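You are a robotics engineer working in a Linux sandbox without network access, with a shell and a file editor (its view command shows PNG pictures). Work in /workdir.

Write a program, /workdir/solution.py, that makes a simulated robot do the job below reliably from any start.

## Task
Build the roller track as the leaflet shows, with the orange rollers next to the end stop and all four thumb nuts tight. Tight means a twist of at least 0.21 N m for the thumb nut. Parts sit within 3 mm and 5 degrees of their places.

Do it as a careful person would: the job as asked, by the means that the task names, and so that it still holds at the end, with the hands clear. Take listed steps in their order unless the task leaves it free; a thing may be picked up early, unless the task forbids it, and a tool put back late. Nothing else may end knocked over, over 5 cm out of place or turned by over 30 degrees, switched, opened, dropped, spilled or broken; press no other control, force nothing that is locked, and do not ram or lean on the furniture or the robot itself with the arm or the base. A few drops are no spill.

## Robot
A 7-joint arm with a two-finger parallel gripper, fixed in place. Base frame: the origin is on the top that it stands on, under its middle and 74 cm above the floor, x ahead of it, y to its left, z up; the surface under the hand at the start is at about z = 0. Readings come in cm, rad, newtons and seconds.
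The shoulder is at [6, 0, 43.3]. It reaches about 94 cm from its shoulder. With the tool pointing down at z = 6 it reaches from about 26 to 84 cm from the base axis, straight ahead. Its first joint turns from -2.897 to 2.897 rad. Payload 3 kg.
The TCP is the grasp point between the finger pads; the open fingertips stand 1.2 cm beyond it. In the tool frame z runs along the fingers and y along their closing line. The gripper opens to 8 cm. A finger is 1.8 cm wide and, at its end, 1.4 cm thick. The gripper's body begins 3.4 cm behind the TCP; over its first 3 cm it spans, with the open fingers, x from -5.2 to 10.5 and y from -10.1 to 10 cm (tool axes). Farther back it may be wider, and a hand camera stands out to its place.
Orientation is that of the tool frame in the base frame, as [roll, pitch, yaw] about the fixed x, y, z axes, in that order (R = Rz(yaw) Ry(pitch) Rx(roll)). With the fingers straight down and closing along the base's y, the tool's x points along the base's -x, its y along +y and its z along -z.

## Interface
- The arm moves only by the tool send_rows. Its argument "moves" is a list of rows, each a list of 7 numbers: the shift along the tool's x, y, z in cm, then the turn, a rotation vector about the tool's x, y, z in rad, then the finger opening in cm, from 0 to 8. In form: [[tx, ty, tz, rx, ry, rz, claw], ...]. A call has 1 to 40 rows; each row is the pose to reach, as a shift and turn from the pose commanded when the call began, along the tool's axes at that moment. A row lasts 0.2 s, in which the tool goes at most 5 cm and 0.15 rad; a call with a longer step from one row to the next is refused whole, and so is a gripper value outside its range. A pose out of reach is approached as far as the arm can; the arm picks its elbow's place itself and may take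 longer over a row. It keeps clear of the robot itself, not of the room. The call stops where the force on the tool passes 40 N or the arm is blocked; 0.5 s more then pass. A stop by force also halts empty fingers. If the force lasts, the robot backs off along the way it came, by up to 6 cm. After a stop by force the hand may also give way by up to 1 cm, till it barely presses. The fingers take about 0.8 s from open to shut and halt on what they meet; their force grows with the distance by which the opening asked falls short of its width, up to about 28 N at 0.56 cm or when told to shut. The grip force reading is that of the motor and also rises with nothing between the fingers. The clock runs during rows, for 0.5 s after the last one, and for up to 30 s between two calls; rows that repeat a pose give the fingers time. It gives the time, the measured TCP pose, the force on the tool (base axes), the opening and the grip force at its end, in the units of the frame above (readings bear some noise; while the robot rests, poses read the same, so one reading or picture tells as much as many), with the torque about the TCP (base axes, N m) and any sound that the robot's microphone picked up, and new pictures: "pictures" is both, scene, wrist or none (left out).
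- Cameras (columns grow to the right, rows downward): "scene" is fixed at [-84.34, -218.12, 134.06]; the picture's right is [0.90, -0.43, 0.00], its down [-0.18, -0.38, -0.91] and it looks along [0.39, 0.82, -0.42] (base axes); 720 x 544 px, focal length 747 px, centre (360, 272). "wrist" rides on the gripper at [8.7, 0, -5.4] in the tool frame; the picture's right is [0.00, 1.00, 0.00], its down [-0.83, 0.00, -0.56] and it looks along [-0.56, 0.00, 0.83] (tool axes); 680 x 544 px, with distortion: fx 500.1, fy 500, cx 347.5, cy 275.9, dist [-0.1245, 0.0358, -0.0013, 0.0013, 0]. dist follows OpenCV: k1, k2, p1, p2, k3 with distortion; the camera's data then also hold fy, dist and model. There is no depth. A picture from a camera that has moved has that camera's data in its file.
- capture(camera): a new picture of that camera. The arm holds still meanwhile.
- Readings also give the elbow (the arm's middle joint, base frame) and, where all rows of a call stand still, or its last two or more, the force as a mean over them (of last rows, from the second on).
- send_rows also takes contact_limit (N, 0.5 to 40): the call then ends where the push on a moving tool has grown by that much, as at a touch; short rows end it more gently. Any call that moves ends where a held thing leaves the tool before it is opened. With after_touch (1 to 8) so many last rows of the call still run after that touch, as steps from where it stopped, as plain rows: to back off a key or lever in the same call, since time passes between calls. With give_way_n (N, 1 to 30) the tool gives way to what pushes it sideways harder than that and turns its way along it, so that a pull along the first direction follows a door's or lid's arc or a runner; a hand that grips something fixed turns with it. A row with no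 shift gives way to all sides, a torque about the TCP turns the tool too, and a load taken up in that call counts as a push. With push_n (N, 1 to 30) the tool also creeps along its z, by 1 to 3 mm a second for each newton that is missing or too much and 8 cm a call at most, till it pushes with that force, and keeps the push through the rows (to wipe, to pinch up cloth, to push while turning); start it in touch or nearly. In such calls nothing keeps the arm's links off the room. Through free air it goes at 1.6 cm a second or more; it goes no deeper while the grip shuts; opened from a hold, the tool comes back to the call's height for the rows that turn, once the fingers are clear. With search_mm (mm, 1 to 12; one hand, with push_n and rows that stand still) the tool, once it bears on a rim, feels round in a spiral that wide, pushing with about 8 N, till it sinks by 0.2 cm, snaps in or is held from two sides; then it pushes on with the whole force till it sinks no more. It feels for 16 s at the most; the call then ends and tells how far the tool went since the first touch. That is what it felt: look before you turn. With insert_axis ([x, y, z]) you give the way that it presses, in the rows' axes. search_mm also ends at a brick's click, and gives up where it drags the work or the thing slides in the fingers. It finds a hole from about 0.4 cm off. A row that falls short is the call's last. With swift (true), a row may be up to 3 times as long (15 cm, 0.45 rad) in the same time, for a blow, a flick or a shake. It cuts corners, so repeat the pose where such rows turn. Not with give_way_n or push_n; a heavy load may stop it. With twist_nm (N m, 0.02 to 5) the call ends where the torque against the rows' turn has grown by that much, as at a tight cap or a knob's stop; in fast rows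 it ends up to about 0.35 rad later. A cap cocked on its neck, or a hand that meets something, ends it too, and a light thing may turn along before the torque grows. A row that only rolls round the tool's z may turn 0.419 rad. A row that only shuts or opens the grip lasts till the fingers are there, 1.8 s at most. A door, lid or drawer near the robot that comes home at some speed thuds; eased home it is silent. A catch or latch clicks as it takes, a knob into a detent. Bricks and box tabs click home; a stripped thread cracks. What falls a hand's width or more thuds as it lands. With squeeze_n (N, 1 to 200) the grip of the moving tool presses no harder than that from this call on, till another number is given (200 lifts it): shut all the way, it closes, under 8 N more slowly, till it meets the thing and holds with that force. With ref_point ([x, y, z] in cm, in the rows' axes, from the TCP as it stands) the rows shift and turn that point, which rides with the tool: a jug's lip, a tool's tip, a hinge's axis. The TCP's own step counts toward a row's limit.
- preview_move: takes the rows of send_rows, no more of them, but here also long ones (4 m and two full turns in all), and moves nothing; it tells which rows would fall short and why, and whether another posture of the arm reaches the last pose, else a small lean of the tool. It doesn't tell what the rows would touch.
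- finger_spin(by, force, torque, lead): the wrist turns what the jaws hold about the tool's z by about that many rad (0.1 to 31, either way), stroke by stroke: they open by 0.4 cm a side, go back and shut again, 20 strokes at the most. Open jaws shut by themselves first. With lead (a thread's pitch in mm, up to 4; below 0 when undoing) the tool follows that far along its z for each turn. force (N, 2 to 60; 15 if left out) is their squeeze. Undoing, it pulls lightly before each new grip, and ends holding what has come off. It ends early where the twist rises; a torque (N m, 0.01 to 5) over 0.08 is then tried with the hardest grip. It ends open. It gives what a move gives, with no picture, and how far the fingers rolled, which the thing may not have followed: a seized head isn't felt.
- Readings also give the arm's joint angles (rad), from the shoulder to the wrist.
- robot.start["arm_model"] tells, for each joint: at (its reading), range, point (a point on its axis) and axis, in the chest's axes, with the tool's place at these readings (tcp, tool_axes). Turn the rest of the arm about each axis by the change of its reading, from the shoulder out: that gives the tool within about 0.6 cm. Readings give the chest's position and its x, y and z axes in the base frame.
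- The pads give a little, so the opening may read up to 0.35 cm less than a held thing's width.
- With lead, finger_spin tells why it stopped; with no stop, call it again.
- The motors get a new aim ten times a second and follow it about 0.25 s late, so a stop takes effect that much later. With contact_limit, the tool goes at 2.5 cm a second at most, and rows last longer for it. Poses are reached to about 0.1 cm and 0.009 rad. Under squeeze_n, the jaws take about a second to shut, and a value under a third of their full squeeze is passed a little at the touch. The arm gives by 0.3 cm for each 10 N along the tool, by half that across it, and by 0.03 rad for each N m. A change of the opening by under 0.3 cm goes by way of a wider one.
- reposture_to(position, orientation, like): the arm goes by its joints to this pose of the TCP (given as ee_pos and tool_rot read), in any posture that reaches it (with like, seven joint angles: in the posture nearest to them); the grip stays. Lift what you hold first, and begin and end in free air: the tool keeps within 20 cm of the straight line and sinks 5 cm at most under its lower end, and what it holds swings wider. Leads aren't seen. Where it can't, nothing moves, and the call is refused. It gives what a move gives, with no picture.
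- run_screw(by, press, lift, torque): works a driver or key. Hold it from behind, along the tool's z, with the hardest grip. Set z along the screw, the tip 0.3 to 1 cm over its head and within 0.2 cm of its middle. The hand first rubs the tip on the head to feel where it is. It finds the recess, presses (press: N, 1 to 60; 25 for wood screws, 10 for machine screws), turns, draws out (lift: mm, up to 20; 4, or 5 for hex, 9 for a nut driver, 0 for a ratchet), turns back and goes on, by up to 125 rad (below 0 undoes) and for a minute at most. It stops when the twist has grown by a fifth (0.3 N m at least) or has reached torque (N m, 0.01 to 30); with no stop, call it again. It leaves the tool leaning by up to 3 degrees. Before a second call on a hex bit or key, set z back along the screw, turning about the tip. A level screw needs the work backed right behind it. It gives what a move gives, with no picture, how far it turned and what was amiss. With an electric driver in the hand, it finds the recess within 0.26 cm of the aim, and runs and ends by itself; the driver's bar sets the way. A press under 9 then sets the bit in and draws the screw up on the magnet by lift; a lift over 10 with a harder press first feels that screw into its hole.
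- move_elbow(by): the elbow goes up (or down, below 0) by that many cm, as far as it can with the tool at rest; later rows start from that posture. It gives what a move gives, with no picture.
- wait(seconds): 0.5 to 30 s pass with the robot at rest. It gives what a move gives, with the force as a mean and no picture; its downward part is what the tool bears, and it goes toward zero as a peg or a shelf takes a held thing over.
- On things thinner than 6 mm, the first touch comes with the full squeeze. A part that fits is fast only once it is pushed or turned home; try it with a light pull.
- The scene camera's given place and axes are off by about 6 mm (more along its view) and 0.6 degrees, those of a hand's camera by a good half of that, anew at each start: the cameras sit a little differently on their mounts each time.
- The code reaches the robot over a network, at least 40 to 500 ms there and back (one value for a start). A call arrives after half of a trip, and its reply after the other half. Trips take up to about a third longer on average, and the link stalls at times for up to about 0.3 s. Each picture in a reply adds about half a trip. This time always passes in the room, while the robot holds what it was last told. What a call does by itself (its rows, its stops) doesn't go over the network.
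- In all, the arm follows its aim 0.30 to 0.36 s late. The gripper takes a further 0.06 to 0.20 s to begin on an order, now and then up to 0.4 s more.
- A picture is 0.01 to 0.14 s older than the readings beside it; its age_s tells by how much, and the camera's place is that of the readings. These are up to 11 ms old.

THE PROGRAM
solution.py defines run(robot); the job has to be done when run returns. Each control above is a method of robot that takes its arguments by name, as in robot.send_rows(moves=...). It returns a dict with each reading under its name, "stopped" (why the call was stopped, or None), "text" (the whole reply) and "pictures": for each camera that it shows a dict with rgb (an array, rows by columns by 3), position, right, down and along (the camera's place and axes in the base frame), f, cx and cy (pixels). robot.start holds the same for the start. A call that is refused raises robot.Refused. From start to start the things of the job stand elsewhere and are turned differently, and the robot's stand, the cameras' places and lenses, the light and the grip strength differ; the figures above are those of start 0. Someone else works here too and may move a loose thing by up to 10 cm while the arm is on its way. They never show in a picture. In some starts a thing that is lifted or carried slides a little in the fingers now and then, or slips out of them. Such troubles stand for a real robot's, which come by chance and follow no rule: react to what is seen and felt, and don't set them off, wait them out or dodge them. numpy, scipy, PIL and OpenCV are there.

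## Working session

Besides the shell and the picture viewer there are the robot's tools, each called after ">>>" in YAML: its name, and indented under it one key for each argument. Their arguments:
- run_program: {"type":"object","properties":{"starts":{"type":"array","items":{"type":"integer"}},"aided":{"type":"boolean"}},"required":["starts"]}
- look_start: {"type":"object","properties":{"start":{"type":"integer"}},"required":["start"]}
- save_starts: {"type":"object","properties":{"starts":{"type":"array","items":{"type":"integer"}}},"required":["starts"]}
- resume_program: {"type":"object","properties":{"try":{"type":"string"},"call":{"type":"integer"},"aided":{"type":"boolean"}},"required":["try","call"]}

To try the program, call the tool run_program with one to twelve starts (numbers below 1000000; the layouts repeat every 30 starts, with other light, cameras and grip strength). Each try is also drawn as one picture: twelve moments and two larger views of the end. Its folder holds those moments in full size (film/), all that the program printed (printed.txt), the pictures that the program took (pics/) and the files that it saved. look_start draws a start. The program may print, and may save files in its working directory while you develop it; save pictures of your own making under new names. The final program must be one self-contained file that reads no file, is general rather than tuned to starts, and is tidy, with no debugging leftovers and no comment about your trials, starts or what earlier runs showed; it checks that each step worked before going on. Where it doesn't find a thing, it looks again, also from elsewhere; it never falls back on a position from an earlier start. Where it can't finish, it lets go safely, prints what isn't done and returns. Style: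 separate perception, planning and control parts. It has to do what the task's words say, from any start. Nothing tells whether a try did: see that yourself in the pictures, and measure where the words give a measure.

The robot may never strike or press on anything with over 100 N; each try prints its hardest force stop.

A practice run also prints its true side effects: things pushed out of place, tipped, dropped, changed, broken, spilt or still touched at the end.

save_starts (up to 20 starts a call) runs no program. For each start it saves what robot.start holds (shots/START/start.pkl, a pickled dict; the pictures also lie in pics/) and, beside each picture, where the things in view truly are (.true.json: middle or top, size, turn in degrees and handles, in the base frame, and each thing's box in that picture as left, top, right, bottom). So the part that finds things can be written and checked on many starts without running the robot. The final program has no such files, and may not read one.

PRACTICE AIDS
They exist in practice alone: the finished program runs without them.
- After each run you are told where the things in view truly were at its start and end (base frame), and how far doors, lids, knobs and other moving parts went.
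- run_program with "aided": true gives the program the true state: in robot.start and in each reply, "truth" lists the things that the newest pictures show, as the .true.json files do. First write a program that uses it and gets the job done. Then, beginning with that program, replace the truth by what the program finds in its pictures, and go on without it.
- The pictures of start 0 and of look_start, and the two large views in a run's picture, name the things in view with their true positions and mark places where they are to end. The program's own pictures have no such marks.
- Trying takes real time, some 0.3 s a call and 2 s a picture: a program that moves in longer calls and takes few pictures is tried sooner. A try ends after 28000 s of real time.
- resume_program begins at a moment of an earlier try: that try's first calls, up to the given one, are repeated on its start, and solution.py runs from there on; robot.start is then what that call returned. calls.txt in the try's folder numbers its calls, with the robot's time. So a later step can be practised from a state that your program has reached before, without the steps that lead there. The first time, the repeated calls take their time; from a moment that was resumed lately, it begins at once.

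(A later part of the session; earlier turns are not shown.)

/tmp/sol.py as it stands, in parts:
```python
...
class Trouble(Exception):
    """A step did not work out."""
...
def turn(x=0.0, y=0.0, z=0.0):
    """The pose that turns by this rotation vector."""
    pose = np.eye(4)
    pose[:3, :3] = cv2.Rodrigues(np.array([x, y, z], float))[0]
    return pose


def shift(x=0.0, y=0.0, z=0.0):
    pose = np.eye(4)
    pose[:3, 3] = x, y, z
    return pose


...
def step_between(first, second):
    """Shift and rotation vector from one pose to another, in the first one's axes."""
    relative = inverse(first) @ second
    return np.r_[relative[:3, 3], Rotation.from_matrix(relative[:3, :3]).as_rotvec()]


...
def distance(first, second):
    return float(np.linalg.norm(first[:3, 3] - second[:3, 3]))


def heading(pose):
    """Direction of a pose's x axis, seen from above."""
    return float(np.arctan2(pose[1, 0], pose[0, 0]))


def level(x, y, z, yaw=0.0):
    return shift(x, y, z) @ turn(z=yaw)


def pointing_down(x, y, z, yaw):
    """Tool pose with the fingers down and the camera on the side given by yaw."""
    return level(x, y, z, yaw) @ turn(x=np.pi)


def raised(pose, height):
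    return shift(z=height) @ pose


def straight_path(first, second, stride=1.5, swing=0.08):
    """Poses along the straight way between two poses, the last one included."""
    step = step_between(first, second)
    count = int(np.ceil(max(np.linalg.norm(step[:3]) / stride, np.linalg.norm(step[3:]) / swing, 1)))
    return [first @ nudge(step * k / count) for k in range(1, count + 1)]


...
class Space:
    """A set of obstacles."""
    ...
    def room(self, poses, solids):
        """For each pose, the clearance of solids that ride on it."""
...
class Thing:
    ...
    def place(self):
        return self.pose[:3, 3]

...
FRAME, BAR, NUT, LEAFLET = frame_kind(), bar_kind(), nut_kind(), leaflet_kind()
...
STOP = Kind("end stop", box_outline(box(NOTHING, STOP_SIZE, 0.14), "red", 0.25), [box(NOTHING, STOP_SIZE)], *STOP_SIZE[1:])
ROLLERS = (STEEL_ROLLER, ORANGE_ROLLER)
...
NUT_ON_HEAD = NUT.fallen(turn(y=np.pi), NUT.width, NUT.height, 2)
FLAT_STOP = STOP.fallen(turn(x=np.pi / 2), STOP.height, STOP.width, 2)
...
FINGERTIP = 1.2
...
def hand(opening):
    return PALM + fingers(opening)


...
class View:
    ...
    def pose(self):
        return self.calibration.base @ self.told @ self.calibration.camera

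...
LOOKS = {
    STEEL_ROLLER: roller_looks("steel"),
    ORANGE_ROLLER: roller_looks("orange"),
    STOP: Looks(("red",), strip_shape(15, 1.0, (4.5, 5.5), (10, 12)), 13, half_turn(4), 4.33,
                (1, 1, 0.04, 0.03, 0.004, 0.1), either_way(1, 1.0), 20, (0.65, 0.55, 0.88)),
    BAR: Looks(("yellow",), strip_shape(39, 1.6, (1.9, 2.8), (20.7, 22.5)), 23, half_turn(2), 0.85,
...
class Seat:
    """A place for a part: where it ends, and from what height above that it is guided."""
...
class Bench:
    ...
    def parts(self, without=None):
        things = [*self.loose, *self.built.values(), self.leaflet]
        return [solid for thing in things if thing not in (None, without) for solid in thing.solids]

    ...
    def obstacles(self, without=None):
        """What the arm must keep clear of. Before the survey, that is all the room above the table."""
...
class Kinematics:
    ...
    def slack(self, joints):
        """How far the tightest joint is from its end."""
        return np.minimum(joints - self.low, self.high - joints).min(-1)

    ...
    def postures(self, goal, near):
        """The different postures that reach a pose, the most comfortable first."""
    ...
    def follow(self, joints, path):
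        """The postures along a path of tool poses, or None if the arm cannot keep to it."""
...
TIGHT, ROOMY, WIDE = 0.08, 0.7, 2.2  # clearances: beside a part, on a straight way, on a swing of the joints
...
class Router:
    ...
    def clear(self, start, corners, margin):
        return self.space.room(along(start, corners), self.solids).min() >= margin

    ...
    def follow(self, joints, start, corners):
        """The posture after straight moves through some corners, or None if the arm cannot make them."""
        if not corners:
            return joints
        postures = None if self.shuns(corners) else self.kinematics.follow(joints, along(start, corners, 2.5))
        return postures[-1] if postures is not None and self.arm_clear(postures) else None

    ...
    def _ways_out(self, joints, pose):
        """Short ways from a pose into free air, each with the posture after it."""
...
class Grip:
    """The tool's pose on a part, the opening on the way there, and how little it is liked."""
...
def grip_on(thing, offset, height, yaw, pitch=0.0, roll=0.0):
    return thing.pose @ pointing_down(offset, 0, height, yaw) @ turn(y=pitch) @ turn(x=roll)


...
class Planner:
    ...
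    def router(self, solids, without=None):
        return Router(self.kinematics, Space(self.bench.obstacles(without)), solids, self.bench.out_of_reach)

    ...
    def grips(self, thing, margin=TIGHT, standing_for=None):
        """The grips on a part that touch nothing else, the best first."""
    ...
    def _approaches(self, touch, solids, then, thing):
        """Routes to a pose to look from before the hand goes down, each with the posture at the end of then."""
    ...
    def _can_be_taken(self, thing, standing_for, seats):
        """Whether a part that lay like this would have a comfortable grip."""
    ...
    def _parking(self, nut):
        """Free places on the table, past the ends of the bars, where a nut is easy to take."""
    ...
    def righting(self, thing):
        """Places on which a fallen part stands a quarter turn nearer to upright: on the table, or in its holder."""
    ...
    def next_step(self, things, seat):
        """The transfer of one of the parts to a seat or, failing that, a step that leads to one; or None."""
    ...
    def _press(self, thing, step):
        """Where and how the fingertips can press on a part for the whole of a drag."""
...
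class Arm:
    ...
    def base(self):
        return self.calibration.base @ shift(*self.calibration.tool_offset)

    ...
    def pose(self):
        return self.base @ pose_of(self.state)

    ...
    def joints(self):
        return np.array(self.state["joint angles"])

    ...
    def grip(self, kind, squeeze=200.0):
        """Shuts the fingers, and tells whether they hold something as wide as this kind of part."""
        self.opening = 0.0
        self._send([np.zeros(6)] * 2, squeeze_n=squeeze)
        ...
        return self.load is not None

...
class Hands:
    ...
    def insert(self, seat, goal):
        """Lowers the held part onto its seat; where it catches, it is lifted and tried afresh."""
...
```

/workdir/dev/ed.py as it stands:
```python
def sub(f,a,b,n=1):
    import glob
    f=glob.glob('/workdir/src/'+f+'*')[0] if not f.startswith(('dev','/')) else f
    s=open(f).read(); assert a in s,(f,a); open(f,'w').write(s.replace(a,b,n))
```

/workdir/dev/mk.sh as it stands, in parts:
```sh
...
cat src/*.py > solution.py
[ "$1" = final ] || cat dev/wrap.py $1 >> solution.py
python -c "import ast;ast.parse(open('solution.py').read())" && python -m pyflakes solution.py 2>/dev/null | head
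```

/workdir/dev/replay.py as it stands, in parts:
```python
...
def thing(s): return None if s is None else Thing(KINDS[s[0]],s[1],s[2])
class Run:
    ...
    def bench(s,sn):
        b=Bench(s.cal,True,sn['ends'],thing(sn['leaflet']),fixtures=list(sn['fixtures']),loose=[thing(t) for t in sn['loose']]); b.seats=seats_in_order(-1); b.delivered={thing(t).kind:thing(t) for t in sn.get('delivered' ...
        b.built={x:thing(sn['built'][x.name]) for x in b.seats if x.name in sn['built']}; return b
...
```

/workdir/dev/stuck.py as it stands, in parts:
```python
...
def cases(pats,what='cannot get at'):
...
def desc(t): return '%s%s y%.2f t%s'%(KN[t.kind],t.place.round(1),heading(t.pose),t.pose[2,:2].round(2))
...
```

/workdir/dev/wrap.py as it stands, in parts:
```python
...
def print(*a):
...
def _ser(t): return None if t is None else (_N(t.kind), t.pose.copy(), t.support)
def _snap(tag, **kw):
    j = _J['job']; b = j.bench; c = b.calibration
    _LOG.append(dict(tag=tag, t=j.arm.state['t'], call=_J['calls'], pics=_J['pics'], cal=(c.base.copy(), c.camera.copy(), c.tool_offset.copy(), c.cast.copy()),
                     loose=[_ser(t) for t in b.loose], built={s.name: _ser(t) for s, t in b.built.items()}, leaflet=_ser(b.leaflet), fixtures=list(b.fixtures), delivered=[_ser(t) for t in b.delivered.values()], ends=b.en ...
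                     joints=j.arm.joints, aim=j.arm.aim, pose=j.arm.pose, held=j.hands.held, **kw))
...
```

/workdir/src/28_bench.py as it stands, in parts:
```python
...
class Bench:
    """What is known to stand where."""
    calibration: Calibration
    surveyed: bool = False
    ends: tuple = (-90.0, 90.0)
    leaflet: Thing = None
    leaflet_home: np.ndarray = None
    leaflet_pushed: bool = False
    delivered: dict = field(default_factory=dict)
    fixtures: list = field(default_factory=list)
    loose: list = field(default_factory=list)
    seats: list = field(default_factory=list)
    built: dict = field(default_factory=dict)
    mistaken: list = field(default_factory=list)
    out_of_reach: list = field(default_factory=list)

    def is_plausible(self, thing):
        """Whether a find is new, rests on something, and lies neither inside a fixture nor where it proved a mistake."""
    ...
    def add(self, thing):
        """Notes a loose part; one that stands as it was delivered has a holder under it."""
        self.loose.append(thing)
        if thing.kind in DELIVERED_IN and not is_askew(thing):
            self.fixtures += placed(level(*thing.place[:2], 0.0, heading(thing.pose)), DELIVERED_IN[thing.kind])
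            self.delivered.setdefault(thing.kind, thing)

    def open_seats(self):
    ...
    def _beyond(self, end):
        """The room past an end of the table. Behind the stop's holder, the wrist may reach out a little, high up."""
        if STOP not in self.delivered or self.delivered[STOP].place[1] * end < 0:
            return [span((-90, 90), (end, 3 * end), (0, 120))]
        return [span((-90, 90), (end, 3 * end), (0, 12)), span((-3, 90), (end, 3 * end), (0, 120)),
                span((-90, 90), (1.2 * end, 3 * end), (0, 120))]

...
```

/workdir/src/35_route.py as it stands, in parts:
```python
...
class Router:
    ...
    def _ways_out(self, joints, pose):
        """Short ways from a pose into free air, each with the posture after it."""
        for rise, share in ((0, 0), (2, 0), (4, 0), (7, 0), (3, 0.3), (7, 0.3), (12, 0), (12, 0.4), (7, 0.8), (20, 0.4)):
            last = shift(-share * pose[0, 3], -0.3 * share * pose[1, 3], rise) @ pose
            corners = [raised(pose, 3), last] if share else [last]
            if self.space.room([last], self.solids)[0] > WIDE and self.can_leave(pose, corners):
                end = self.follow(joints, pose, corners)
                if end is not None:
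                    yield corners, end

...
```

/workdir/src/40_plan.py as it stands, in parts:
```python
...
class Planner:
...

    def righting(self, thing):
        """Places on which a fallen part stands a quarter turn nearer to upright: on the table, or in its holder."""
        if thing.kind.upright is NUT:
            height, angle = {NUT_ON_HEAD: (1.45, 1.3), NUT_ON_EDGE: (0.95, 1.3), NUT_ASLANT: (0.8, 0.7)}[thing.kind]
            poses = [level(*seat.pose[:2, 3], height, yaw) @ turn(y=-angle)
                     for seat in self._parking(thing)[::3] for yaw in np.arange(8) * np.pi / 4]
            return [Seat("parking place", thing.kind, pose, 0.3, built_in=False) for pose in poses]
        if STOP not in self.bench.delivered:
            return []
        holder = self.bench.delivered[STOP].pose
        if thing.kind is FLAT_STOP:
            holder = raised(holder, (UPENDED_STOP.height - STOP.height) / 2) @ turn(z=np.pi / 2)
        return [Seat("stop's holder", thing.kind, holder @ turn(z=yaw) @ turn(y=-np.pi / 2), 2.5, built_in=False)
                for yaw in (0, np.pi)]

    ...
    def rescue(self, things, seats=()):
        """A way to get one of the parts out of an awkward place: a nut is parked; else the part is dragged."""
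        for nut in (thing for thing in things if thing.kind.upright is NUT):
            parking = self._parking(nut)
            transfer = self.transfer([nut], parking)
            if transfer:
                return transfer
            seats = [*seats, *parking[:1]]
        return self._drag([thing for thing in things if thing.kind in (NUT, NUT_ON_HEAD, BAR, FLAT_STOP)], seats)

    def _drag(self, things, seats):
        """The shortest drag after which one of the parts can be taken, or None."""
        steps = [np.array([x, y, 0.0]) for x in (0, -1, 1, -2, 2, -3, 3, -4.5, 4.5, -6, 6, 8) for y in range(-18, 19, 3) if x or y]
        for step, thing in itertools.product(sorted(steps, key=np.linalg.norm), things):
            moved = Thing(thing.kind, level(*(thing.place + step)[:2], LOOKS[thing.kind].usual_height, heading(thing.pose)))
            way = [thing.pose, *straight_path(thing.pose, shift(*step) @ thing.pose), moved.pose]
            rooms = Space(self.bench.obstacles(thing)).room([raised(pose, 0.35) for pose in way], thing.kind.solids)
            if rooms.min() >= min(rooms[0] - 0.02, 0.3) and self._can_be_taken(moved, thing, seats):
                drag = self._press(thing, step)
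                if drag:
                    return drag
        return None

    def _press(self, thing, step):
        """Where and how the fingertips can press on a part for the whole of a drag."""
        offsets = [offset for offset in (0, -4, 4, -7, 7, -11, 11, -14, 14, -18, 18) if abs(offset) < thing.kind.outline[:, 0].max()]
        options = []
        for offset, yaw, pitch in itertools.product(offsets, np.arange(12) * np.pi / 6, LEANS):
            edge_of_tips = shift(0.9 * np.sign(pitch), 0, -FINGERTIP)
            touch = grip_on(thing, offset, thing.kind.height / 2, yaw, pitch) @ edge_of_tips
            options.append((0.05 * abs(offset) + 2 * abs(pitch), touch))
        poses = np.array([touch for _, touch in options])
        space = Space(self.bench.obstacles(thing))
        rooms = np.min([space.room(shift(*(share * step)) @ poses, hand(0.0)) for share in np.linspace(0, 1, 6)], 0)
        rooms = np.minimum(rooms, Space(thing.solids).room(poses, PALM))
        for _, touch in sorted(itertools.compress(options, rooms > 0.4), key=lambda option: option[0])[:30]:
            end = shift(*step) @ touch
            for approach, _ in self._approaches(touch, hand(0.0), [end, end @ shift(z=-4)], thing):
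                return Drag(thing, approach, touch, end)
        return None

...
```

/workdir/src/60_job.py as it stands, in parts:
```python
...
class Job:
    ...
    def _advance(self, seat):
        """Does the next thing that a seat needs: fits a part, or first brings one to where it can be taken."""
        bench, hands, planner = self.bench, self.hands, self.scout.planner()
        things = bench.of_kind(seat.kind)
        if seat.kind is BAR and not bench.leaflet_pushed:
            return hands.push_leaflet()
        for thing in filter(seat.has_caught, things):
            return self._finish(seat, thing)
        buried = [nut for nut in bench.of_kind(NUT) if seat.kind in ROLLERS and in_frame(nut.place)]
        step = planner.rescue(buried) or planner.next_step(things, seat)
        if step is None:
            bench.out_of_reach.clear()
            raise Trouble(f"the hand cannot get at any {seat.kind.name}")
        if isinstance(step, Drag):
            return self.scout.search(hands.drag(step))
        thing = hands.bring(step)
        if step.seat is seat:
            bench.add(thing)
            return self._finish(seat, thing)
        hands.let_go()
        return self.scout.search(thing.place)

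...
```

View /tmp/o.png

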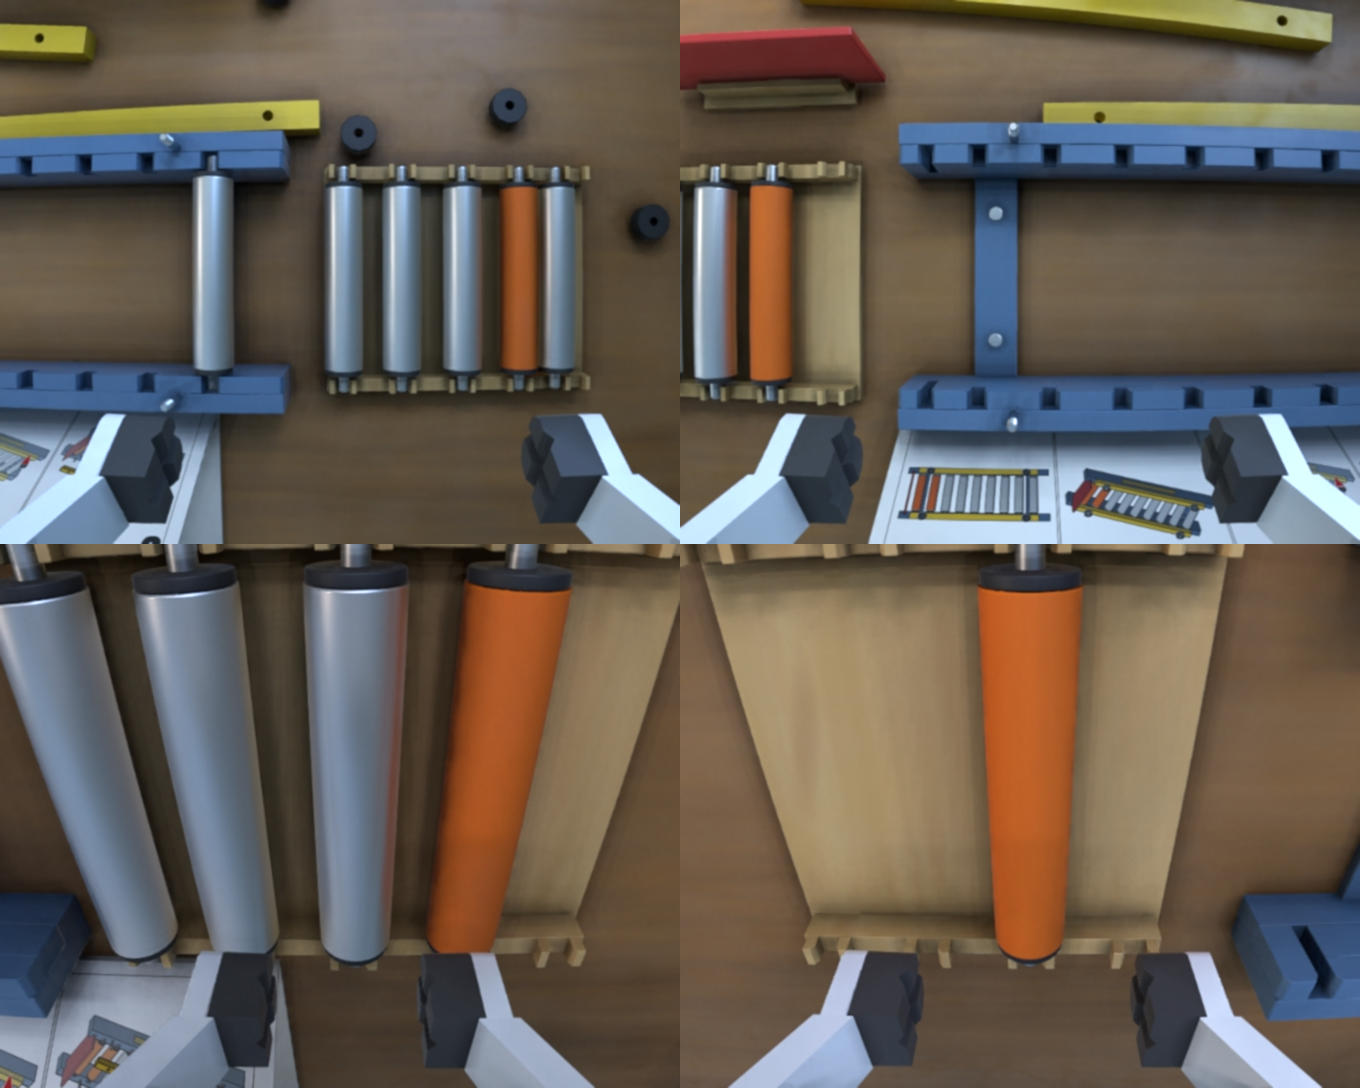

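```bash
cd /workdir && python - <<'E'
import sys; sys.path.insert(0,'dev')
from ed import sub
sub('40','''                 3 * abs(roll) + height + 2 * (height > 0.8) + 0.1 * (opening < 4))
            for yaw in (np.pi, 0) for roll in (0, -0.12, 0.12, -0.25, 0.25, -0.4, 0.4, -0.55, 0.55)
            for height in (0.1, 0.35, 0.7, 1.0, 1.25)''','''                 3 * abs(roll) + height + 6 * max(height - 0.7, 0) + 0.1 * (opening < 4))
            for yaw in (np.pi, 0) for roll in (0, -0.12, 0.12, -0.25, 0.25, -0.35, 0.35, -0.45, 0.45, -0.55, 0.55)
            for height in (0.1, 0.35, 0.7, 1.0, 1.25, 1.5, 1.7)''')
sub('40','for rise in (8.0, 5.5):','for rise in (8.0, 5.5, 3.0):')
sub('40','''[thing for thing in things if thing.kind in (NUT, NUT_ON_HEAD, BAR, FLAT_STOP)]''','''[thing for thing in things if thing.kind.upright is NUT or thing.kind in (BAR, FLAT_STOP)]''')
E
cat > /tmp/a.py <<'E'
import sys; sys.path.insert(0,'/workdir/dev')
from stuck import *
for name,R,P,seat,T in cases(sys.argv[1:]):
    t=T[-1]
    if t.kind in ROLLERS and t.place[1]>40:
        g=P.grips(t); t0=time.time(); s=P.next_step(T,seat)
        print(name,[desc(t) for t in T],len(g),[step_between(t.pose@turn(x=np.pi),x.pose).round(2) for x in g[:2]], s and step_between(s.thing.pose@turn(x=np.pi),s.grip.pose).round(2), P.bench.ends)
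E
python /tmp/a.py 026_start64 026_start69 026_start72 | cut -c1-330
```

```text
026_start64 ['steel roller[ 0.5 43.5  2.4] y-0.00 t[0. 0.]'] 8 [array([ 0.  , -0.58, -1.6 ,  0.  , -0.55, -3.09]), array([ 0.  , -0.58, -1.6 , -0.35,  0.  ,  0.  ])] [ 0.   -0.58 -1.6   0.   -0.55 -3.09] [np.float64(-60.0), np.float64(60.0)]
026_start64 ['orange roller[ 0.5 40.7  2.3] y-0.00 t[0. 0.]'] 24 [array([ 0.  ,  0.78, -1.28, -0.  ,  0.85, -3.02]), array([ 0.  ,  0.78, -1.28, -0.  ,  0.85, -3.02])] [ 0.    0.78 -1.28 -0.    0.85 -3.02] [np.float64(-60.0), np.float64(60.0)]
026_start69 ['steel roller[ 0.6 32.1  2.4] y-0.00 t[0. 0.]', 'steel roller[ 0.2 44.   2.4] y-0.03 t[ 0.06 -0.  ]'] 8 [array([ 0.  , -0.58, -1.6 , -0.35,  0.  , -0.  ]), array([ 0.  , -0.68, -1.56, -0.35,  0.  , -0.  ])] [-0.  -0.1 -0.1  0.   0.   0. ] [np.float64(-60.0), np.float64(60.0)]
026_start69 ['steel roller[ 0.2 44.   2.4] y-0.03 t[ 0.06 -0.  ]'] 8 [array([ 0.  , -0.58, -1.6 , -0.35,  0.  , -0.  ]), array([ 0.  , -0.68, -1.56, -0.35,  0.  , -0.  ])] None [np.float64(-60.0), np.float64(60.0)]
026_start69 ['orange roller[ 0.5 40.7  2.4] y0.00 t[0. 0.]'] 8 [array([-0.  ,  0.58, -1.6 , -0.  ,  0.55, -3.09]), array([-0.  ,  0.68, -1.56, -0.  ,  0.55, -3.09])] [-0.    0.58 -1.6  -0.    0.55 -3.09] [np.float64(-60.0), np.float64(60.0)]
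026_start72 ['steel roller[ 0.2 44.   2.3] y0.00 t[0. 0.]'] 8 [array([ 0.  , -0.58, -1.6 ,  0.  , -0.55, -3.09]), array([ 0.  , -0.68, -1.56,  0.  , -0.55, -3.09])] None [np.float64(-60.5), np.float64(60.0)]
026_start72 ['orange roller[ 0.5 40.8  2.4] y0.00 t[0. 0.]'] 68 [array([-0.  ,  0.44, -0.9 , -0.  ,  0.85, -3.02]), array([-0.  ,  0.52, -0.85, -0.  ,  0.85, -3.02])] [-0.    0.44 -0.9  -0.    0.85 -3.02] [np.float64(-60.5), np.float64(60.0)]
```

```bash
cd /workdir && python - <<'E'
import sys; sys.path.insert(0,'dev')
from ed import sub
sub('40','''    return [Grip(grip_on(roller, 0, 0, yaw, roll=roll) @ shift(0, aside, -height), opening,
                 3 * abs(roll) + height + 6 * max(height - 0.7, 0) + 0.1 * (opening < 4))
            for yaw in (np.pi, 0) for roll in (0, -0.12, 0.12, -0.25, 0.25, -0.35, 0.35, -0.45, 0.45, -0.55, 0.55)
            for height in (0.1, 0.35, 0.7, 1.0, 1.25, 1.5, 1.7)''','''    return [Grip(grip_on(roller, 0, 0, yaw, roll=roll) @ shift(0, aside, -height), opening,
                 3 * abs(roll) + height + 6 * max(height - 0.7, 0) + 0.1 * (opening < 4))
            for yaw in (np.pi, 0) for roll in np.arange(-5, 6) / 10 for height in (0.1, 0.35, 0.7, 1.0, 1.3, 1.7)''')
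E
python /tmp/a.py 026_start64 026_start69 026_start72 | cut -c1-330
cat > /tmp/b.py <<'E'
import sys; sys.path.insert(0,'/workdir/dev')
from stuck import *
for name,R,P,seat,T in cases(sys.argv[1:]):
    if T[-1].kind in ROLLERS: continue
    t0=time.time(); s=P.next_step(T,seat)
    print(name,[desc(t) for t in T],'->',None if s is None else ('drag',desc(s.thing),(s.end-s.touch)[:3,3].round(1)) if isinstance(s,Drag) else (s.seat.name,step_between(s.thing.pose@turn(x=np.pi),s.grip.pose).round(2),s.grip.opening),'%.0fs'%(time.time()-t0),'leaflet',P.bench.leaflet.place.round(1),flush=True)
E
python /tmp/b.py '026*' | cut -c1-300
```

```text
026_start64 ['steel roller[ 0.5 43.5  2.4] y-0.00 t[0. 0.]'] 8 [array([ 0.  , -0.66, -1.57,  0.  , -0.62, -3.08]), array([ 0.  , -0.57, -1.6 ,  0.  , -0.62, -3.08])] None [np.float64(-60.0), np.float64(60.0)]
026_start64 ['orange roller[ 0.5 40.7  2.3] y-0.00 t[0. 0.]'] 16 [array([ 0.  ,  0.66, -1.57, -0.  ,  0.62, -3.08]), array([ 0.  ,  0.66, -1.57,  0.4 , -0.  , -0.  ])] [ 0.    0.66 -1.57 -0.    0.62 -3.08] [np.float64(-60.0), np.float64(60.0)]
026_start69 ['steel roller[ 0.6 32.1  2.4] y-0.00 t[0. 0.]', 'steel roller[ 0.2 44.   2.4] y-0.03 t[ 0.06 -0.  ]'] 2 [array([ 0.  , -0.6 , -1.59, -0.3 ,  0.  , -0.  ]), array([ 0.  , -0.6 , -1.59,  0.  , -0.47, -3.11])] [ 0.   -0.6  -1.59 -0.3   0.   -0.  ] [np.float64(-60.0), np.float64(60.0)]
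026_start69 ['steel roller[ 0.2 44.   2.4] y-0.03 t[ 0.06 -0.  ]'] 2 [array([ 0.  , -0.6 , -1.59, -0.3 ,  0.  , -0.  ]), array([ 0.  , -0.6 , -1.59,  0.  , -0.47, -3.11])] [ 0.   -0.6  -1.59 -0.3   0.   -0.  ] [np.float64(-60.0), np.float64(60.0)]
026_start69 ['orange roller[ 0.5 40.7  2.4] y0.00 t[0. 0.]'] 8 [array([-0.  ,  0.66, -1.57, -0.  ,  0.62, -3.08]), array([-0.  ,  0.66, -1.57,  0.4 , -0.  ,  0.  ])] [-0.    0.66 -1.57 -0.    0.62 -3.08] [np.float64(-60.0), np.float64(60.0)]
026_start72 ['steel roller[ 0.2 44.   2.3] y0.00 t[0. 0.]'] 0 [] None [np.float64(-60.5), np.float64(60.0)]
026_start72 ['orange roller[ 0.5 40.8  2.4] y0.00 t[0. 0.]'] 32 [array([-0.  ,  0.62, -1.14, -0.  ,  0.78, -3.04]), array([-0.  ,  0.71, -1.09, -0.  ,  0.78, -3.04])] [-0.    0.62 -1.14 -0.    0.78 -3.04] [np.float64(-60.5), np.float64(60.0)]
026_start61 ['guide bar[-12.2   1.2   0.9] y1.56 t[0. 0.]', 'guide bar[-23.2  -4.8   0.7] y1.43 t[0. 0.]'] -> None 7s leaflet [12.9  5.6  0. ]
026_start62 ['end stop[-14.5 -34.3   4.3] y-1.57 t[0. 0.]'] -> ('end stop in its slot', array([ 1.5,  0. , -1.1,  0. ,  0. ,  0. ]), 2.6) 0s leaflet [12.9 -2.1  0. ]
026_start64 ['flat stop[-11.6 -25.8   3.4] y-0.51 t[0.15 0.54]'] -> None 0s leaflet [ 9.9 -3.3  0. ]
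026_start66 ['slant nut[-17.7  13.3   1.1] y2.03 t[0. 0.]'] -> None 27s leaflet [13.9 -6.1  0. ]
026_start67 ['flat stop[ -0.1 -25.4   3.8] y-0.11 t[-0.08  0.62]'] -> None 0s leaflet [11.4  2.2  0. ]
026_start69 ['edge nut[-11.5  19.    1.3] y-1.54 t[0. 0.]'] -> None 3s leaflet [13.8  1.8  0. ]
026_start72 ['guide bar[12.8  0.   0.8] y1.55 t[0. 0.]'] -> ('drag', 'guide bar[12.8  0.   0.8] y1.55 t[0. 0.]', array([ 0., 12.,  0.])) 2s leaflet [13.9 -6.7  0. ]
026_start73 ['edge nut[10.1 -7.9  6.7] y3.11 t[-0.26  0.01]'] -> None 0s leaflet [13.9  2.5  0. ]
026_start79 ['guide bar[-12.2  -1.7   0.9] y-1.55 t[0. 0.]', 'guide bar[-11.7  -1.1   2.7] y-1.55 t[ 0.01 -0.11]'] -> None 14s leaflet [13.7 -0.4  0. ]
```

```bash
cd /workdir && cat > /tmp/c.py <<'E'
import sys; sys.path.insert(0,'/workdir/dev')
from stuck import *
for name,R,P,seat,T in cases(sys.argv[1:]):
    t=T[-1]
    if t.kind in ROLLERS or t.kind is STOP: continue
    print(name,desc(t),'base',R.base[:2,3].round(1),'loose',[desc(x) for x in P.bench.loose if x is not t],'grips',len(P.grips(t)))
    seats=[seat] if not t.kind.fallen_from else P.righting(t)
    if t.kind.upright is NUT: seats=seats+P._parking(t)[:1]
    print(' seats',len(seats))
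    steps = [np.array([x, y, 0.0]) for x in (0, -1, 1, -2, 2, -3, 3, -4.5, 4.5, -6, 6, 8,-10,-13,-16) for y in range(-18, 19, 3) if x or y]
    n=[0,0,0]; ex=[]
    for step in sorted(steps,key=np.linalg.norm):
        moved = Thing(t.kind, level(*(t.place + step)[:2], LOOKS[t.kind].usual_height, heading(t.pose)))
        way = [t.pose, *straight_path(t.pose, shift(*step) @ t.pose), moved.pose]
        rooms = Space(P.bench.obstacles(t)).room([raised(pose, 0.35) for pose in way], t.kind.solids)
        if rooms.min() >= min(rooms[0] - 0.02, 0.3):
            n[0]+=1
            if P._can_be_taken(moved,t,seats):
                n[1]+=1; ex.append(step[:2].tolist())
                if n[1]<5 and P._press(t,step): n[2]+=1
    print(' way ok, takeable, press',n,'room0 %.2f'%rooms[0],ex[:6])
E
python /tmp/c.py 026_start64 026_start66 026_start67 026_start69 026_start79 | cut -c1-400
```

```text
026_start64 flat stop[-11.6 -25.8   3.4] y-0.51 t[0.15 0.54] base [-40.    0.6] loose ['guide bar[-11.5   5.8   0.9] y-1.55 t[0. 0.]', 'guide bar[-20.3 -12.8   0.7] y1.48 t[0. 0.]', 'thumb nut[-22.8  22.3   0.7] y0.00 t[0. 0.]', 'thumb nut[-12.8  40.5   0.7] y0.00 t[0. 0.]', 'thumb nut[-3.9 52.   0.7] y0.00 t[0. 0.]', 'thumb nut[-10.5  28.8   0.8] y0.00 t[0. 0.]'] grips 0
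 seats 2
 way ok, takeable, press [0, 0, 0] room0 -0.55 []
026_start66 slant nut[-17.7  13.3   1.1] y2.03 t[0. 0.] base [-40.   -4.4] loose [] grips 0
 seats 17
 way ok, takeable, press [171, 54, 0] room0 0.26 [[0.0, 9.0], [-1.0, 9.0], [1.0, 9.0], [-2.0, 9.0], [2.0, 9.0], [-3.0, 9.0]]
026_start67 flat stop[ -0.1 -25.4   3.8] y-0.11 t[-0.08  0.62] base [-40.   10.6] loose ['guide bar[-16.2  -3.6   0.8] y-1.52 t[0. 0.]', 'guide bar[-22.3   6.    0.8] y-1.56 t[0. 0.]', 'thumb nut[-20.2  37.    0.8] y0.00 t[0. 0.]', 'thumb nut[-25.9  33.7   0.8] y0.00 t[0. 0.]', 'thumb nut[-14.9  37.3   0.7] y0.00 t[0. 0.]', 'thumb nut[-14.   44.1   0.8] y0.00 t[0. 0.]'] grips 0
 seats 2
 way ok, takeable, press [0, 0, 0] room0 -0.77 []
026_start69 edge nut[-11.5  19.    1.3] y-1.54 t[0. 0.] base [-40.    0.6] loose [] grips 0
 seats 17
 way ok, takeable, press [115, 37, 0] room0 0.29 [[-2.0, 6.0], [-3.0, 6.0], [-4.5, 6.0], [-6.0, 6.0], [-1.0, 9.0], [-2.0, 9.0]]
026_start79 guide bar[-11.7  -1.1   2.7] y-1.55 t[ 0.01 -0.11] base [-40.  -14.4] loose ['guide bar[-12.2  -1.7   0.9] y-1.55 t[0. 0.]', 'thumb nut[-22.7  30.4   0.7] y0.00 t[0. 0.]', 'thumb nut[-26.4  24.6   0.7] y0.00 t[0. 0.]', 'thumb nut[-20.5  38.6   0.8] y0.00 t[0. 0.]', 'thumb nut[-14.   26.    0.8] y0.00 t[0. 0.]'] grips 0
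 seats 1
 way ok, takeable, press [0, 0, 0] room0 0.07 []
```

```bash
cd /workdir && cat > /tmp/c.py <<'E'
import sys; sys.path.insert(0,'/workdir/dev')
from stuck import *
def near(P,t,poses,solids):
    out=[]
    for o in P.bench.obstacles(t):
        r=Space([o]).room(poses,solids).min()
        if r<0.45: out.append((o[0][:3,3].round(1).tolist(),(o[1]+o[2]).round(1).tolist(),round(r,2)))
    return out
for name,R,P,seat,T in cases(['026_start79']):
    t=T[-1]
    for step in ([-4.5,0,0],[-6,0,0]):
        step=np.array(step); moved = Thing(t.kind, level(*(t.place + step)[:2], LOOKS[t.kind].usual_height, heading(t.pose)))
        way = [t.pose, *straight_path(t.pose, shift(*step) @ t.pose), moved.pose]
        print(Space(P.bench.obstacles(t)).room([raised(pose, 0.35) for pose in way], t.kind.solids), near(P,t,[raised(p,.35) for p in way],t.kind.solids))
for name,R,P,seat,T in cases(['026_start66','026_start69']):
    t=T[-1]
    if t.kind.upright is not NUT: continue
    print(name,desc(t),'pose',P.pose[:3,3].round(1),P.joints.round(1),near(P,t,[P.pose],hand(0)))
    step=np.array([-2,9.,0])
    for yaw in (0,np.pi):
      for pitch in (0,.25,.5,.7):
        touch=level(*t.place)@pointing_down(0,0,t.kind.height/2,yaw)@turn(y=pitch)@shift(0.9 * np.sign(pitch), 0, -FINGERTIP)
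        print(' ',round(yaw),pitch,near(P,t,[touch,shift(*step)@touch],hand(0)),len(P.kinematics.postures(touch,P.joints)), next(P._approaches(touch,hand(0.),[shift(*step)@touch],t),None) is not None)
E
python /tmp/c.py | cut -c1-330
```

```text
[0.07 0.02 0.02 0.79 1.87 0.35] [([0.0, 0.0, -5.0], [150.0, 150.0, 5.0], np.float64(0.35)), ([-8.5, 0.0, 2.5], [1.3, 23.5, 2.5], np.float64(0.17)), ([-12.2, -1.7, 0.9], [20.0, 1.1, 0.9], np.float64(0.02))]
[0.07 0.02 0.02 1.01 1.87 1.87 0.35] [([0.0, 0.0, -5.0], [150.0, 150.0, 5.0], np.float64(0.35)), ([-8.5, 0.0, 2.5], [1.3, 23.5, 2.5], np.float64(0.17)), ([-12.2, -1.7, 0.9], [20.0, 1.1, 0.9], np.float64(0.02))]
026_start66 slant nut[-17.7  13.3   1.1] y2.03 t[0. 0.] pose [-8.6 16.3 10.2] [ 1.7  0.5 -0.7  2.7  1.5  0.4  2.1] []
  0 0 [([-8.7, 16.1, 7.6], [1.4, 1.4, 0.8], np.float64(0.02))] 3 False
  0 0.25 [] 2 False
  0 0.5 [([-47.7, -0.2, 8.4], [22.4, 17.3, 1.5], np.float64(-1.07))] 2 False
  0 0.7 [([-47.7, -0.2, 8.4], [22.4, 17.3, 1.5], np.float64(-2.96))] 1 False
  3 0 [([-47.7, -0.2, 8.4], [22.4, 17.3, 1.5], np.float64(-1.47))] 3 False
  3 0.25 [] 6 False
  3 0.5 [([-8.7, 16.1, 7.6], [1.4, 1.4, 0.8], np.float64(-0.32))] 2 False
  3 0.7 [([-8.5, 0.0, 2.5], [1.3, 23.5, 2.5], np.float64(-0.03)), ([-8.7, 16.1, 6.4], [0.3, 0.3, 1.4], np.float64(-0.06)), ([-8.7, 0.0, 5.9], [20.0, 1.1, 0.9], np.float64(-1.16)), ([-8.7, 16.1, 7.6], [1.4, 1.4, 0.8], np.float64(-1.16))] 1 False
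026_start69 edge nut[-11.5  19.    1.3] y-1.54 t[0. 0.] pose [-8.6 16.1 14.9] [ 0.9  0.1 -0.2  3.   0.6  0.   0. ] []
  0 0 [([-8.7, 16.1, 6.4], [0.3, 0.3, 1.4], np.float64(0.31)), ([-8.7, 0.0, 5.9], [20.0, 1.1, 0.9], np.float64(0.44)), ([-8.7, 16.1, 7.6], [1.4, 1.4, 0.8], np.float64(-0.84))] 4 False
  0 0.25 [([-8.5, 0.0, 2.5], [1.3, 23.5, 2.5], np.float64(-0.0)), ([-8.7, 0.0, 5.9], [20.0, 1.1, 0.9], np.float64(0.44)), ([-8.7, 16.1, 7.6], [1.4, 1.4, 0.8], np.float64(-0.47))] 3 False
  0 0.5 [([-8.5, 0.0, 2.5], [1.3, 23.5, 2.5], np.float64(0.18))] 2 True
  0 0.7 [([-8.5, 0.0, 2.5], [1.3, 23.5, 2.5], np.float64(0.39))] 2 True
  3 0 [([-8.7, 16.1, 6.4], [0.3, 0.3, 1.4], np.float64(0.31)), ([-8.7, 0.0, 5.9], [20.0, 1.1, 0.9], np.float64(0.44)), ([-8.7, 16.1, 7.6], [1.4, 1.4, 0.8], np.float64(-0.84))] 5 False
  3 0.25 [([-8.7, 16.1, 6.4], [0.3, 0.3, 1.4], np.float64(-0.32)), ([-8.7, 0.0, 5.9], [20.0, 1.1, 0.9], np.float64(0.03)), ([-8.7, 16.1, 7.6], [1.4, 1.4, 0.8], np.float64(-1.24))] 5 False
  3 0.5 [([-8.5, 0.0, 2.5], [1.3, 23.5, 2.5], np.float64(0.26)), ([-8.7, 16.1, 6.4], [0.3, 0.3, 1.4], np.float64(-1.27)), ([0.0, 18.4, 4.2], [7.6, 1.2, 1.4], np.float64(-0.16)), ([-8.7, 0.0, 5.9], [20.0, 1.1, 0.9], np.float64(-0.65)), ([-8.7, 16.1, 7.6], [1.4, 1.4, 0.8], np.float64(-2.25))] 2 False
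  3 0.7 [([-8.5, 0.0, 2.5], [1.3, 23.5, 2.5], np.float64(-0.23)), ([-8.7, 16.1, 6.4], [0.3, 0.3, 1.4], np.float64(-1.25)), ([0.0, 18.4, 4.2], [7.6, 1.2, 1.4], np.float64(-1.5)), ([0.0, 18.4, 4.2], [8.3, 0.4, 0.4], np.float64(-0.5)), ([0.0, 13.8, 4.2], [7.6, 1.2, 1.4], np.float64(0.15)), ([0.0, 9.2, 4.2], [7.6, 1.2, 1.4], np.floa
```

```bash
cd /workdir && cat > /tmp/c.py <<'E'
import sys; sys.path.insert(0,'/workdir/dev')
from stuck import *
def near(P,t,poses,solids,lim=.45):
    out=[]
    for o in P.bench.obstacles(t):
        r=Space([o]).room(poses,solids).min()
        if r<lim: out.append((o[0][:3,3].round(1).tolist(),(o[1]+o[2]).round(1).tolist(),float(round(r,2))))
    return out
for name,R,P,seat,T in cases(['026_start66']):
    t=T[-1]
    if t.kind.upright is not NUT: continue
    K=P.kinematics; print(K.low,K.high,P.joints)
    r=P.router(hand(0.)); print([ (c[-1][:3,3].round(1)) for c,e in r._ways_out(P.joints,P.pose)])
    for h in (1,2,3,5,7): print(h,r.follow(P.joints,P.pose,[raised(P.pose,h)]),r.space.room([raised(P.pose,h)],r.solids))
    step=np.array([-2,9.,0])
    touch=level(*t.place)@pointing_down(0,0,t.kind.height/2,np.pi)@turn(y=.25)@shift(0.9, 0, -FINGERTIP)
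    end=shift(*step)@touch
    for rise in (8,5.5,3):
        hover=touch@shift(z=-rise); ps=K.postures(hover,P.joints)
        print(rise,P.router(hand(0.),t).clear(hover,[touch],TIGHT),r.space.room([hover],r.solids),[p.round(1) for p in ps],[r.follow(p,hover,[touch,end]) is not None for p in ps],[len(list(r._ways_out(p,hover))) for p in ps],near(P,t,[hover],hand(0.),2.3))
for name,R,P,seat,T in cases(['026_start64','026_start67']):
    t=T[-1]
    if t.kind is not FLAT_STOP: continue
    print(name,desc(t),near(P,t,[raised(t.pose,.35)],t.kind.solids))
    for step in ([-6,0,0],[-13,0,0],[-6,6,0]):
        step=np.array(step); moved = Thing(t.kind, level(*(t.place + step)[:2], LOOKS[t.kind].usual_height, heading(t.pose)))
        way = [t.pose, *straight_path(t.pose, shift(*step) @ t.pose), moved.pose]
        print(Space(P.bench.obstacles(t)).room([raised(pose, 0.35) for pose in way], t.kind.solids))
E
python /tmp/c.py | cut -c1-530; grep -n -B8 -m1 "cannot get at any thumb" runs/026_start66/trace.txt | cut -c1-200
```

```text
[-2.86 -1.73 -2.86  0.1  -2.86 -0.58 -3.65] [2.86 1.73 2.86 3.04 2.86 3.12 2.08] [ 1.74  0.55 -0.73  2.7   1.52  0.36  2.08]
[]
1 None [1.63]
2 None [2.63]
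3 None [3.]
5 None [3.]
7 None [3.]
8 True [3.] [array([ 0.9,  0.2, -0. ,  2.9,  0.9,  0.2, -0. ]), array([ 0.1,  0.6,  0.7,  2.5,  2.6, -0.4, -1.9]), array([ 0.7,  0.5, -0.2,  2.5, -2.5, -0.4, -3.2])] [True, True, True] [5, 3, 3] []
5.5 True [3.] [array([ 1. ,  0.4, -0. ,  2.9,  1.2,  0.2, -0.3]), array([ 0. ,  0.4,  0.4,  2.9, -0.8,  0.1,  1.2]), array([ 0.2,  0.7,  0.6,  2.5,  2.5, -0.3, -1.8]), array([ 0.6,  0.6, -0.1,  2.5, -2.5, -0.3, -3.2]), array([0.4, 0.4, 0.4, 2.9, 0.6, 0. , 0.2])] [True, True, True, True, True] [7, 6, 5, 5, 6] []
3 True [2.] [array([ 1. ,  0.5, -0. ,  2.8,  1.4,  0.2, -0.5]), array([ 0.2,  0.6,  0.2,  2.8, -1.2,  0. ,  1.5]), array([ 0.3,  0.7,  0.5,  2.5,  2.5, -0.3, -1.8]), array([ 0.6,  0.7, -0.1,  2.5, -2.5, -0.3, -3.3]), array([ 0.3,  0.5,  0.3,  2.9, -0.1, -0.1,  0.7])] [True, True, True, True, True] [7, 6, 6, 5, 4] [([-8.7, 16.1, 7.6], [1.4, 1.4, 0.8], 2.0)]
026_start64 flat stop[-11.6 -25.8   3.4] y-0.51 t[0.15 0.54] [([0.0, 0.0, -5.0], [150.0, 150.0, 5.0], 0.3), ([-8.5, 0.0, 2.5], [1.3, 23.5, 2.5], 0.31), ([-7.4, -28.7, 1.4], [0.7, 2.2, 1.4], -0.37), ([-7.4, -33.3, 1.4], [0.7, 2.2, 1.4], -0.55), ([-14.5, -34.0, 1.5], [5.7, 1.8, 1.5], -0.55), ([-20.3, -12.8, 0.7], [20.0, 1.1, 0.9], 0.1)]
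[-0.55 -1.14 -1.48 -1.45 -1.24 -1.03 -1.08]
[-0.55 -1.33 -1.48 -1.32 -1.07 -0.82 -0.57 -0.32  0.16  0.3  -1.08]
[-0.55 -0.98 -1.37 -1.22 -1.04 -0.86 -0.68 -1.08]
026_start67 flat stop[ -0.1 -25.4   3.8] y-0.11 t[-0.08  0.62] [([-8.5, 0.0, 2.5], [1.3, 23.5, 2.5], 0.18), ([8.5, 0.0, 2.5], [1.3, 23.5, 2.5], 0.29), ([-7.4, -28.7, 1.4], [0.7, 2.2, 1.4], -0.77), ([8.4, -28.7, 1.4], [0.7, 2.2, 1.4], -0.35)]
[-0.77 -0.89 -1.01 -1.13 -1.25 -0.9 ]
[-0.77 -0.88 -1.   -1.12 -1.23 -1.35 -1.46 -1.58 -1.7  -1.81 -0.97]
[-0.77 -0.44 -1.06 -1.67 -2.28 -2.9  -3.3  -0.9 ]
518-[2464 c1057]   steer -ss- [1.0, 0.6, 0.1, 2.7, 0.5, -0.1, 0.6] [1.0, 0.4, -0.1, 2.7, 1.2, 0.0, -0.3]
519-[2470 c1061]   held p239 d [-0.006, -0.042, 0.041, 0.0]  err [0.06, -0.01, 0.2]
520-[2476 c1063]   creep True left [-0.01, 0.01, -0.55] F [0.7, 0.9, 1.5] T [-0.1, 0.01, 0.01]
521-[2483 c1065]   creep True left [-0.06, -0.0, 0.59] F [0.5, -0.8, -0.9] T [-0.07, -0.07, 0.0]
522-[2483 c1065]   add thumb n [-8.7, 16.1, 7.6] y0.00 s1.00  err [-0.0, -0.06, -1.79]
523-[2483 c1065]   let go at [-8.66, 16.07, 8.21]
524-[2486 c1068]   nut on  err [-0.0, 0.04, -0.39]
525-[2486 c1068] ADVANCE thumb nut on the right near stud
526:[2486 c1068]   !! _advance Trouble the hand cannot get at any thumb nut
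```

```bash
cd /workdir && grep -n "delivered" src/*.py dev/*.py | cut -c1-170 && python - <<'E'
import sys; sys.path.insert(0,'dev')
from ed import sub
sub('35','''        """Short ways from a pose into free air, each with the posture after it."""
        for rise, share in ((0, 0), (2, 0), (4, 0), (7, 0), (3, 0.3), (7, 0.3), (12, 0), (12, 0.4), (7, 0.8), (20, 0.4)):
            last = shift(-share * pose[0, 3], -0.3 * share * pose[1, 3], rise) @ pose
            corners = [raised(pose, 3), last] if share else [last]
''','''        """Short ways from a pose into free air, each with the posture after it; a roll frees a wrist at its end."""
        ways = ((0, 0), (2, 0), (4, 0), (7, 0), (3, 0.3), (7, 0.3), (12, 0), (12, 0.4), (7, 0.8), (20, 0.4))
        rolls = (0, -0.6, 0.6) if self.kinematics.slack(joints) < 0.08 else (0,)
        for rolled, (rise, share) in itertools.product((pose @ turn(z=roll) for roll in rolls), ways):
            last = shift(-share * pose[0, 3], -0.3 * share * pose[1, 3], rise) @ rolled
            corners = [raised(rolled, 3), last] if share else [last]
''')
sub('40','min(rooms[0] - 0.02, 0.3) and','min(rooms[0] - 0.1, 0.3) and')
sub('40','rooms > 0.4), key','rooms > 0.25), key')
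sub('40','for roll in np.arange(-5, 6) / 10 for height in (0.1, 0.35, 0.7, 1.0, 1.3, 1.7)','for roll in np.arange(-5, 6) * 0.11 for height in (0.1, 0.35, 0.7, 1.0, 1.3, 1.7)')
# bench
sub('28','''    delivered: dict = field(default_factory=dict)
''','''    holder: np.ndarray = None
    cradles: list = field(default_factory=list)
''')
sub('28','''            self.delivered.setdefault(thing.kind, thing)
''','''            if thing.kind in ROLLERS:
                self.cradles.append(thing.pose)
            elif self.holder is None:
                self.holder = thing.pose
''')
sub('28','''        if STOP not in self.delivered or self.delivered[STOP].place[1] * end < 0:''','''        if self.holder is None or self.holder[1, 3] * end < 0:''')
sub('40','''        if STOP not in self.bench.delivered:
            return []
        holder = self.bench.delivered[STOP].pose
''','''        holder = self.bench.holder
        if holder is None:
            return []
''')
sub('40','''    def righting(self, thing):''','''    def _free_cradles(self, roller):
        """Empty cradles in which a roller has room for the fingers on both sides."""
        rooms = Space(self.bench.parts()).room(self.bench.cradles or [roller.pose], roller.kind.solids)
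        return [Seat("empty cradle", roller.kind, pose, 0.8, built_in=False)
                for pose in itertools.compress(self.bench.cradles, rooms > 1.7)]

    def righting(self, thing):''')
sub('40','''        """A way to get one of the parts out of an awkward place: a nut is parked; else the part is dragged."""
''','''        """A way to get at one of the parts in an awkward place: a nut is parked, a roller's neighbour is moved,
        or else the part is dragged."""
        for roller, other in itertools.product(things, self.bench.loose):
            if roller.kind in ROLLERS and other.kind in ROLLERS and 0 < distance(roller.pose, other.pose) < 4:
                transfer = self.transfer([other], self._free_cradles(other))
                if transfer:
                    return transfer
''')
sub('60','''        if step is None:
            bench.out_of_reach.clear()
            raise Trouble(f"the hand cannot get at any {seat.kind.name}")
''','''        if step is None:
            doubt = "" if bench.out_of_reach else min(things, key=lambda thing: thing.support)
            bench.out_of_reach.clear()
            raise Trouble(f"the hand cannot get at any {seat.kind.name}")
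''')
sub('dev/wrap.py',"delivered=[_ser(t) for t in b.delivered.values()]","holder=b.holder, cradles=list(b.cradles), home=b.leaflet_home")
sub('dev/replay.py',"b.delivered={thing(t).kind:thing(t) for t in sn.get('delivered',[])}","b.holder=sn.get('holder',next((t[1] for t in sn.get('delivered',[]) if t[0]=='end stop'),None)); b.cradles=sn.get('cradles') or [t[1] for x in s.snaps if x['tag']=='survey' for t in x['loose'] if 'roller' in t[0]]; b.leaflet_home=sn.get('home')")
E
```

```text
src/10_parts.py:203:# What a roller and the stop are delivered in, relative to the table under their middle.
src/28_bench.py:61:    delivered: dict = field(default_factory=dict)
src/28_bench.py:78:        """Notes a loose part; one that stands as it was delivered has a holder under it."""
src/28_bench.py:82:            self.delivered.setdefault(thing.kind, thing)
src/28_bench.py:104:        if STOP not in self.delivered or self.delivered[STOP].place[1] * end < 0:
src/40_plan.py:261:        if STOP not in self.bench.delivered:
src/40_plan.py:263:        holder = self.bench.delivered[STOP].pose
dev/replay.py:19:        b=Bench(s.cal,True,sn['ends'],thing(sn['leaflet']),fixtures=list(sn['fixtures']),loose=[thing(t) for t in sn['loose']]); b.seats=seats_in_order(-
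dev/wrap.py:20:                     loose=[_ser(t) for t in b.loose], built={s.name: _ser(t) for s, t in b.built.items()}, leaflet=_ser(b.leaflet), fixtures=list(b.fixtur
```

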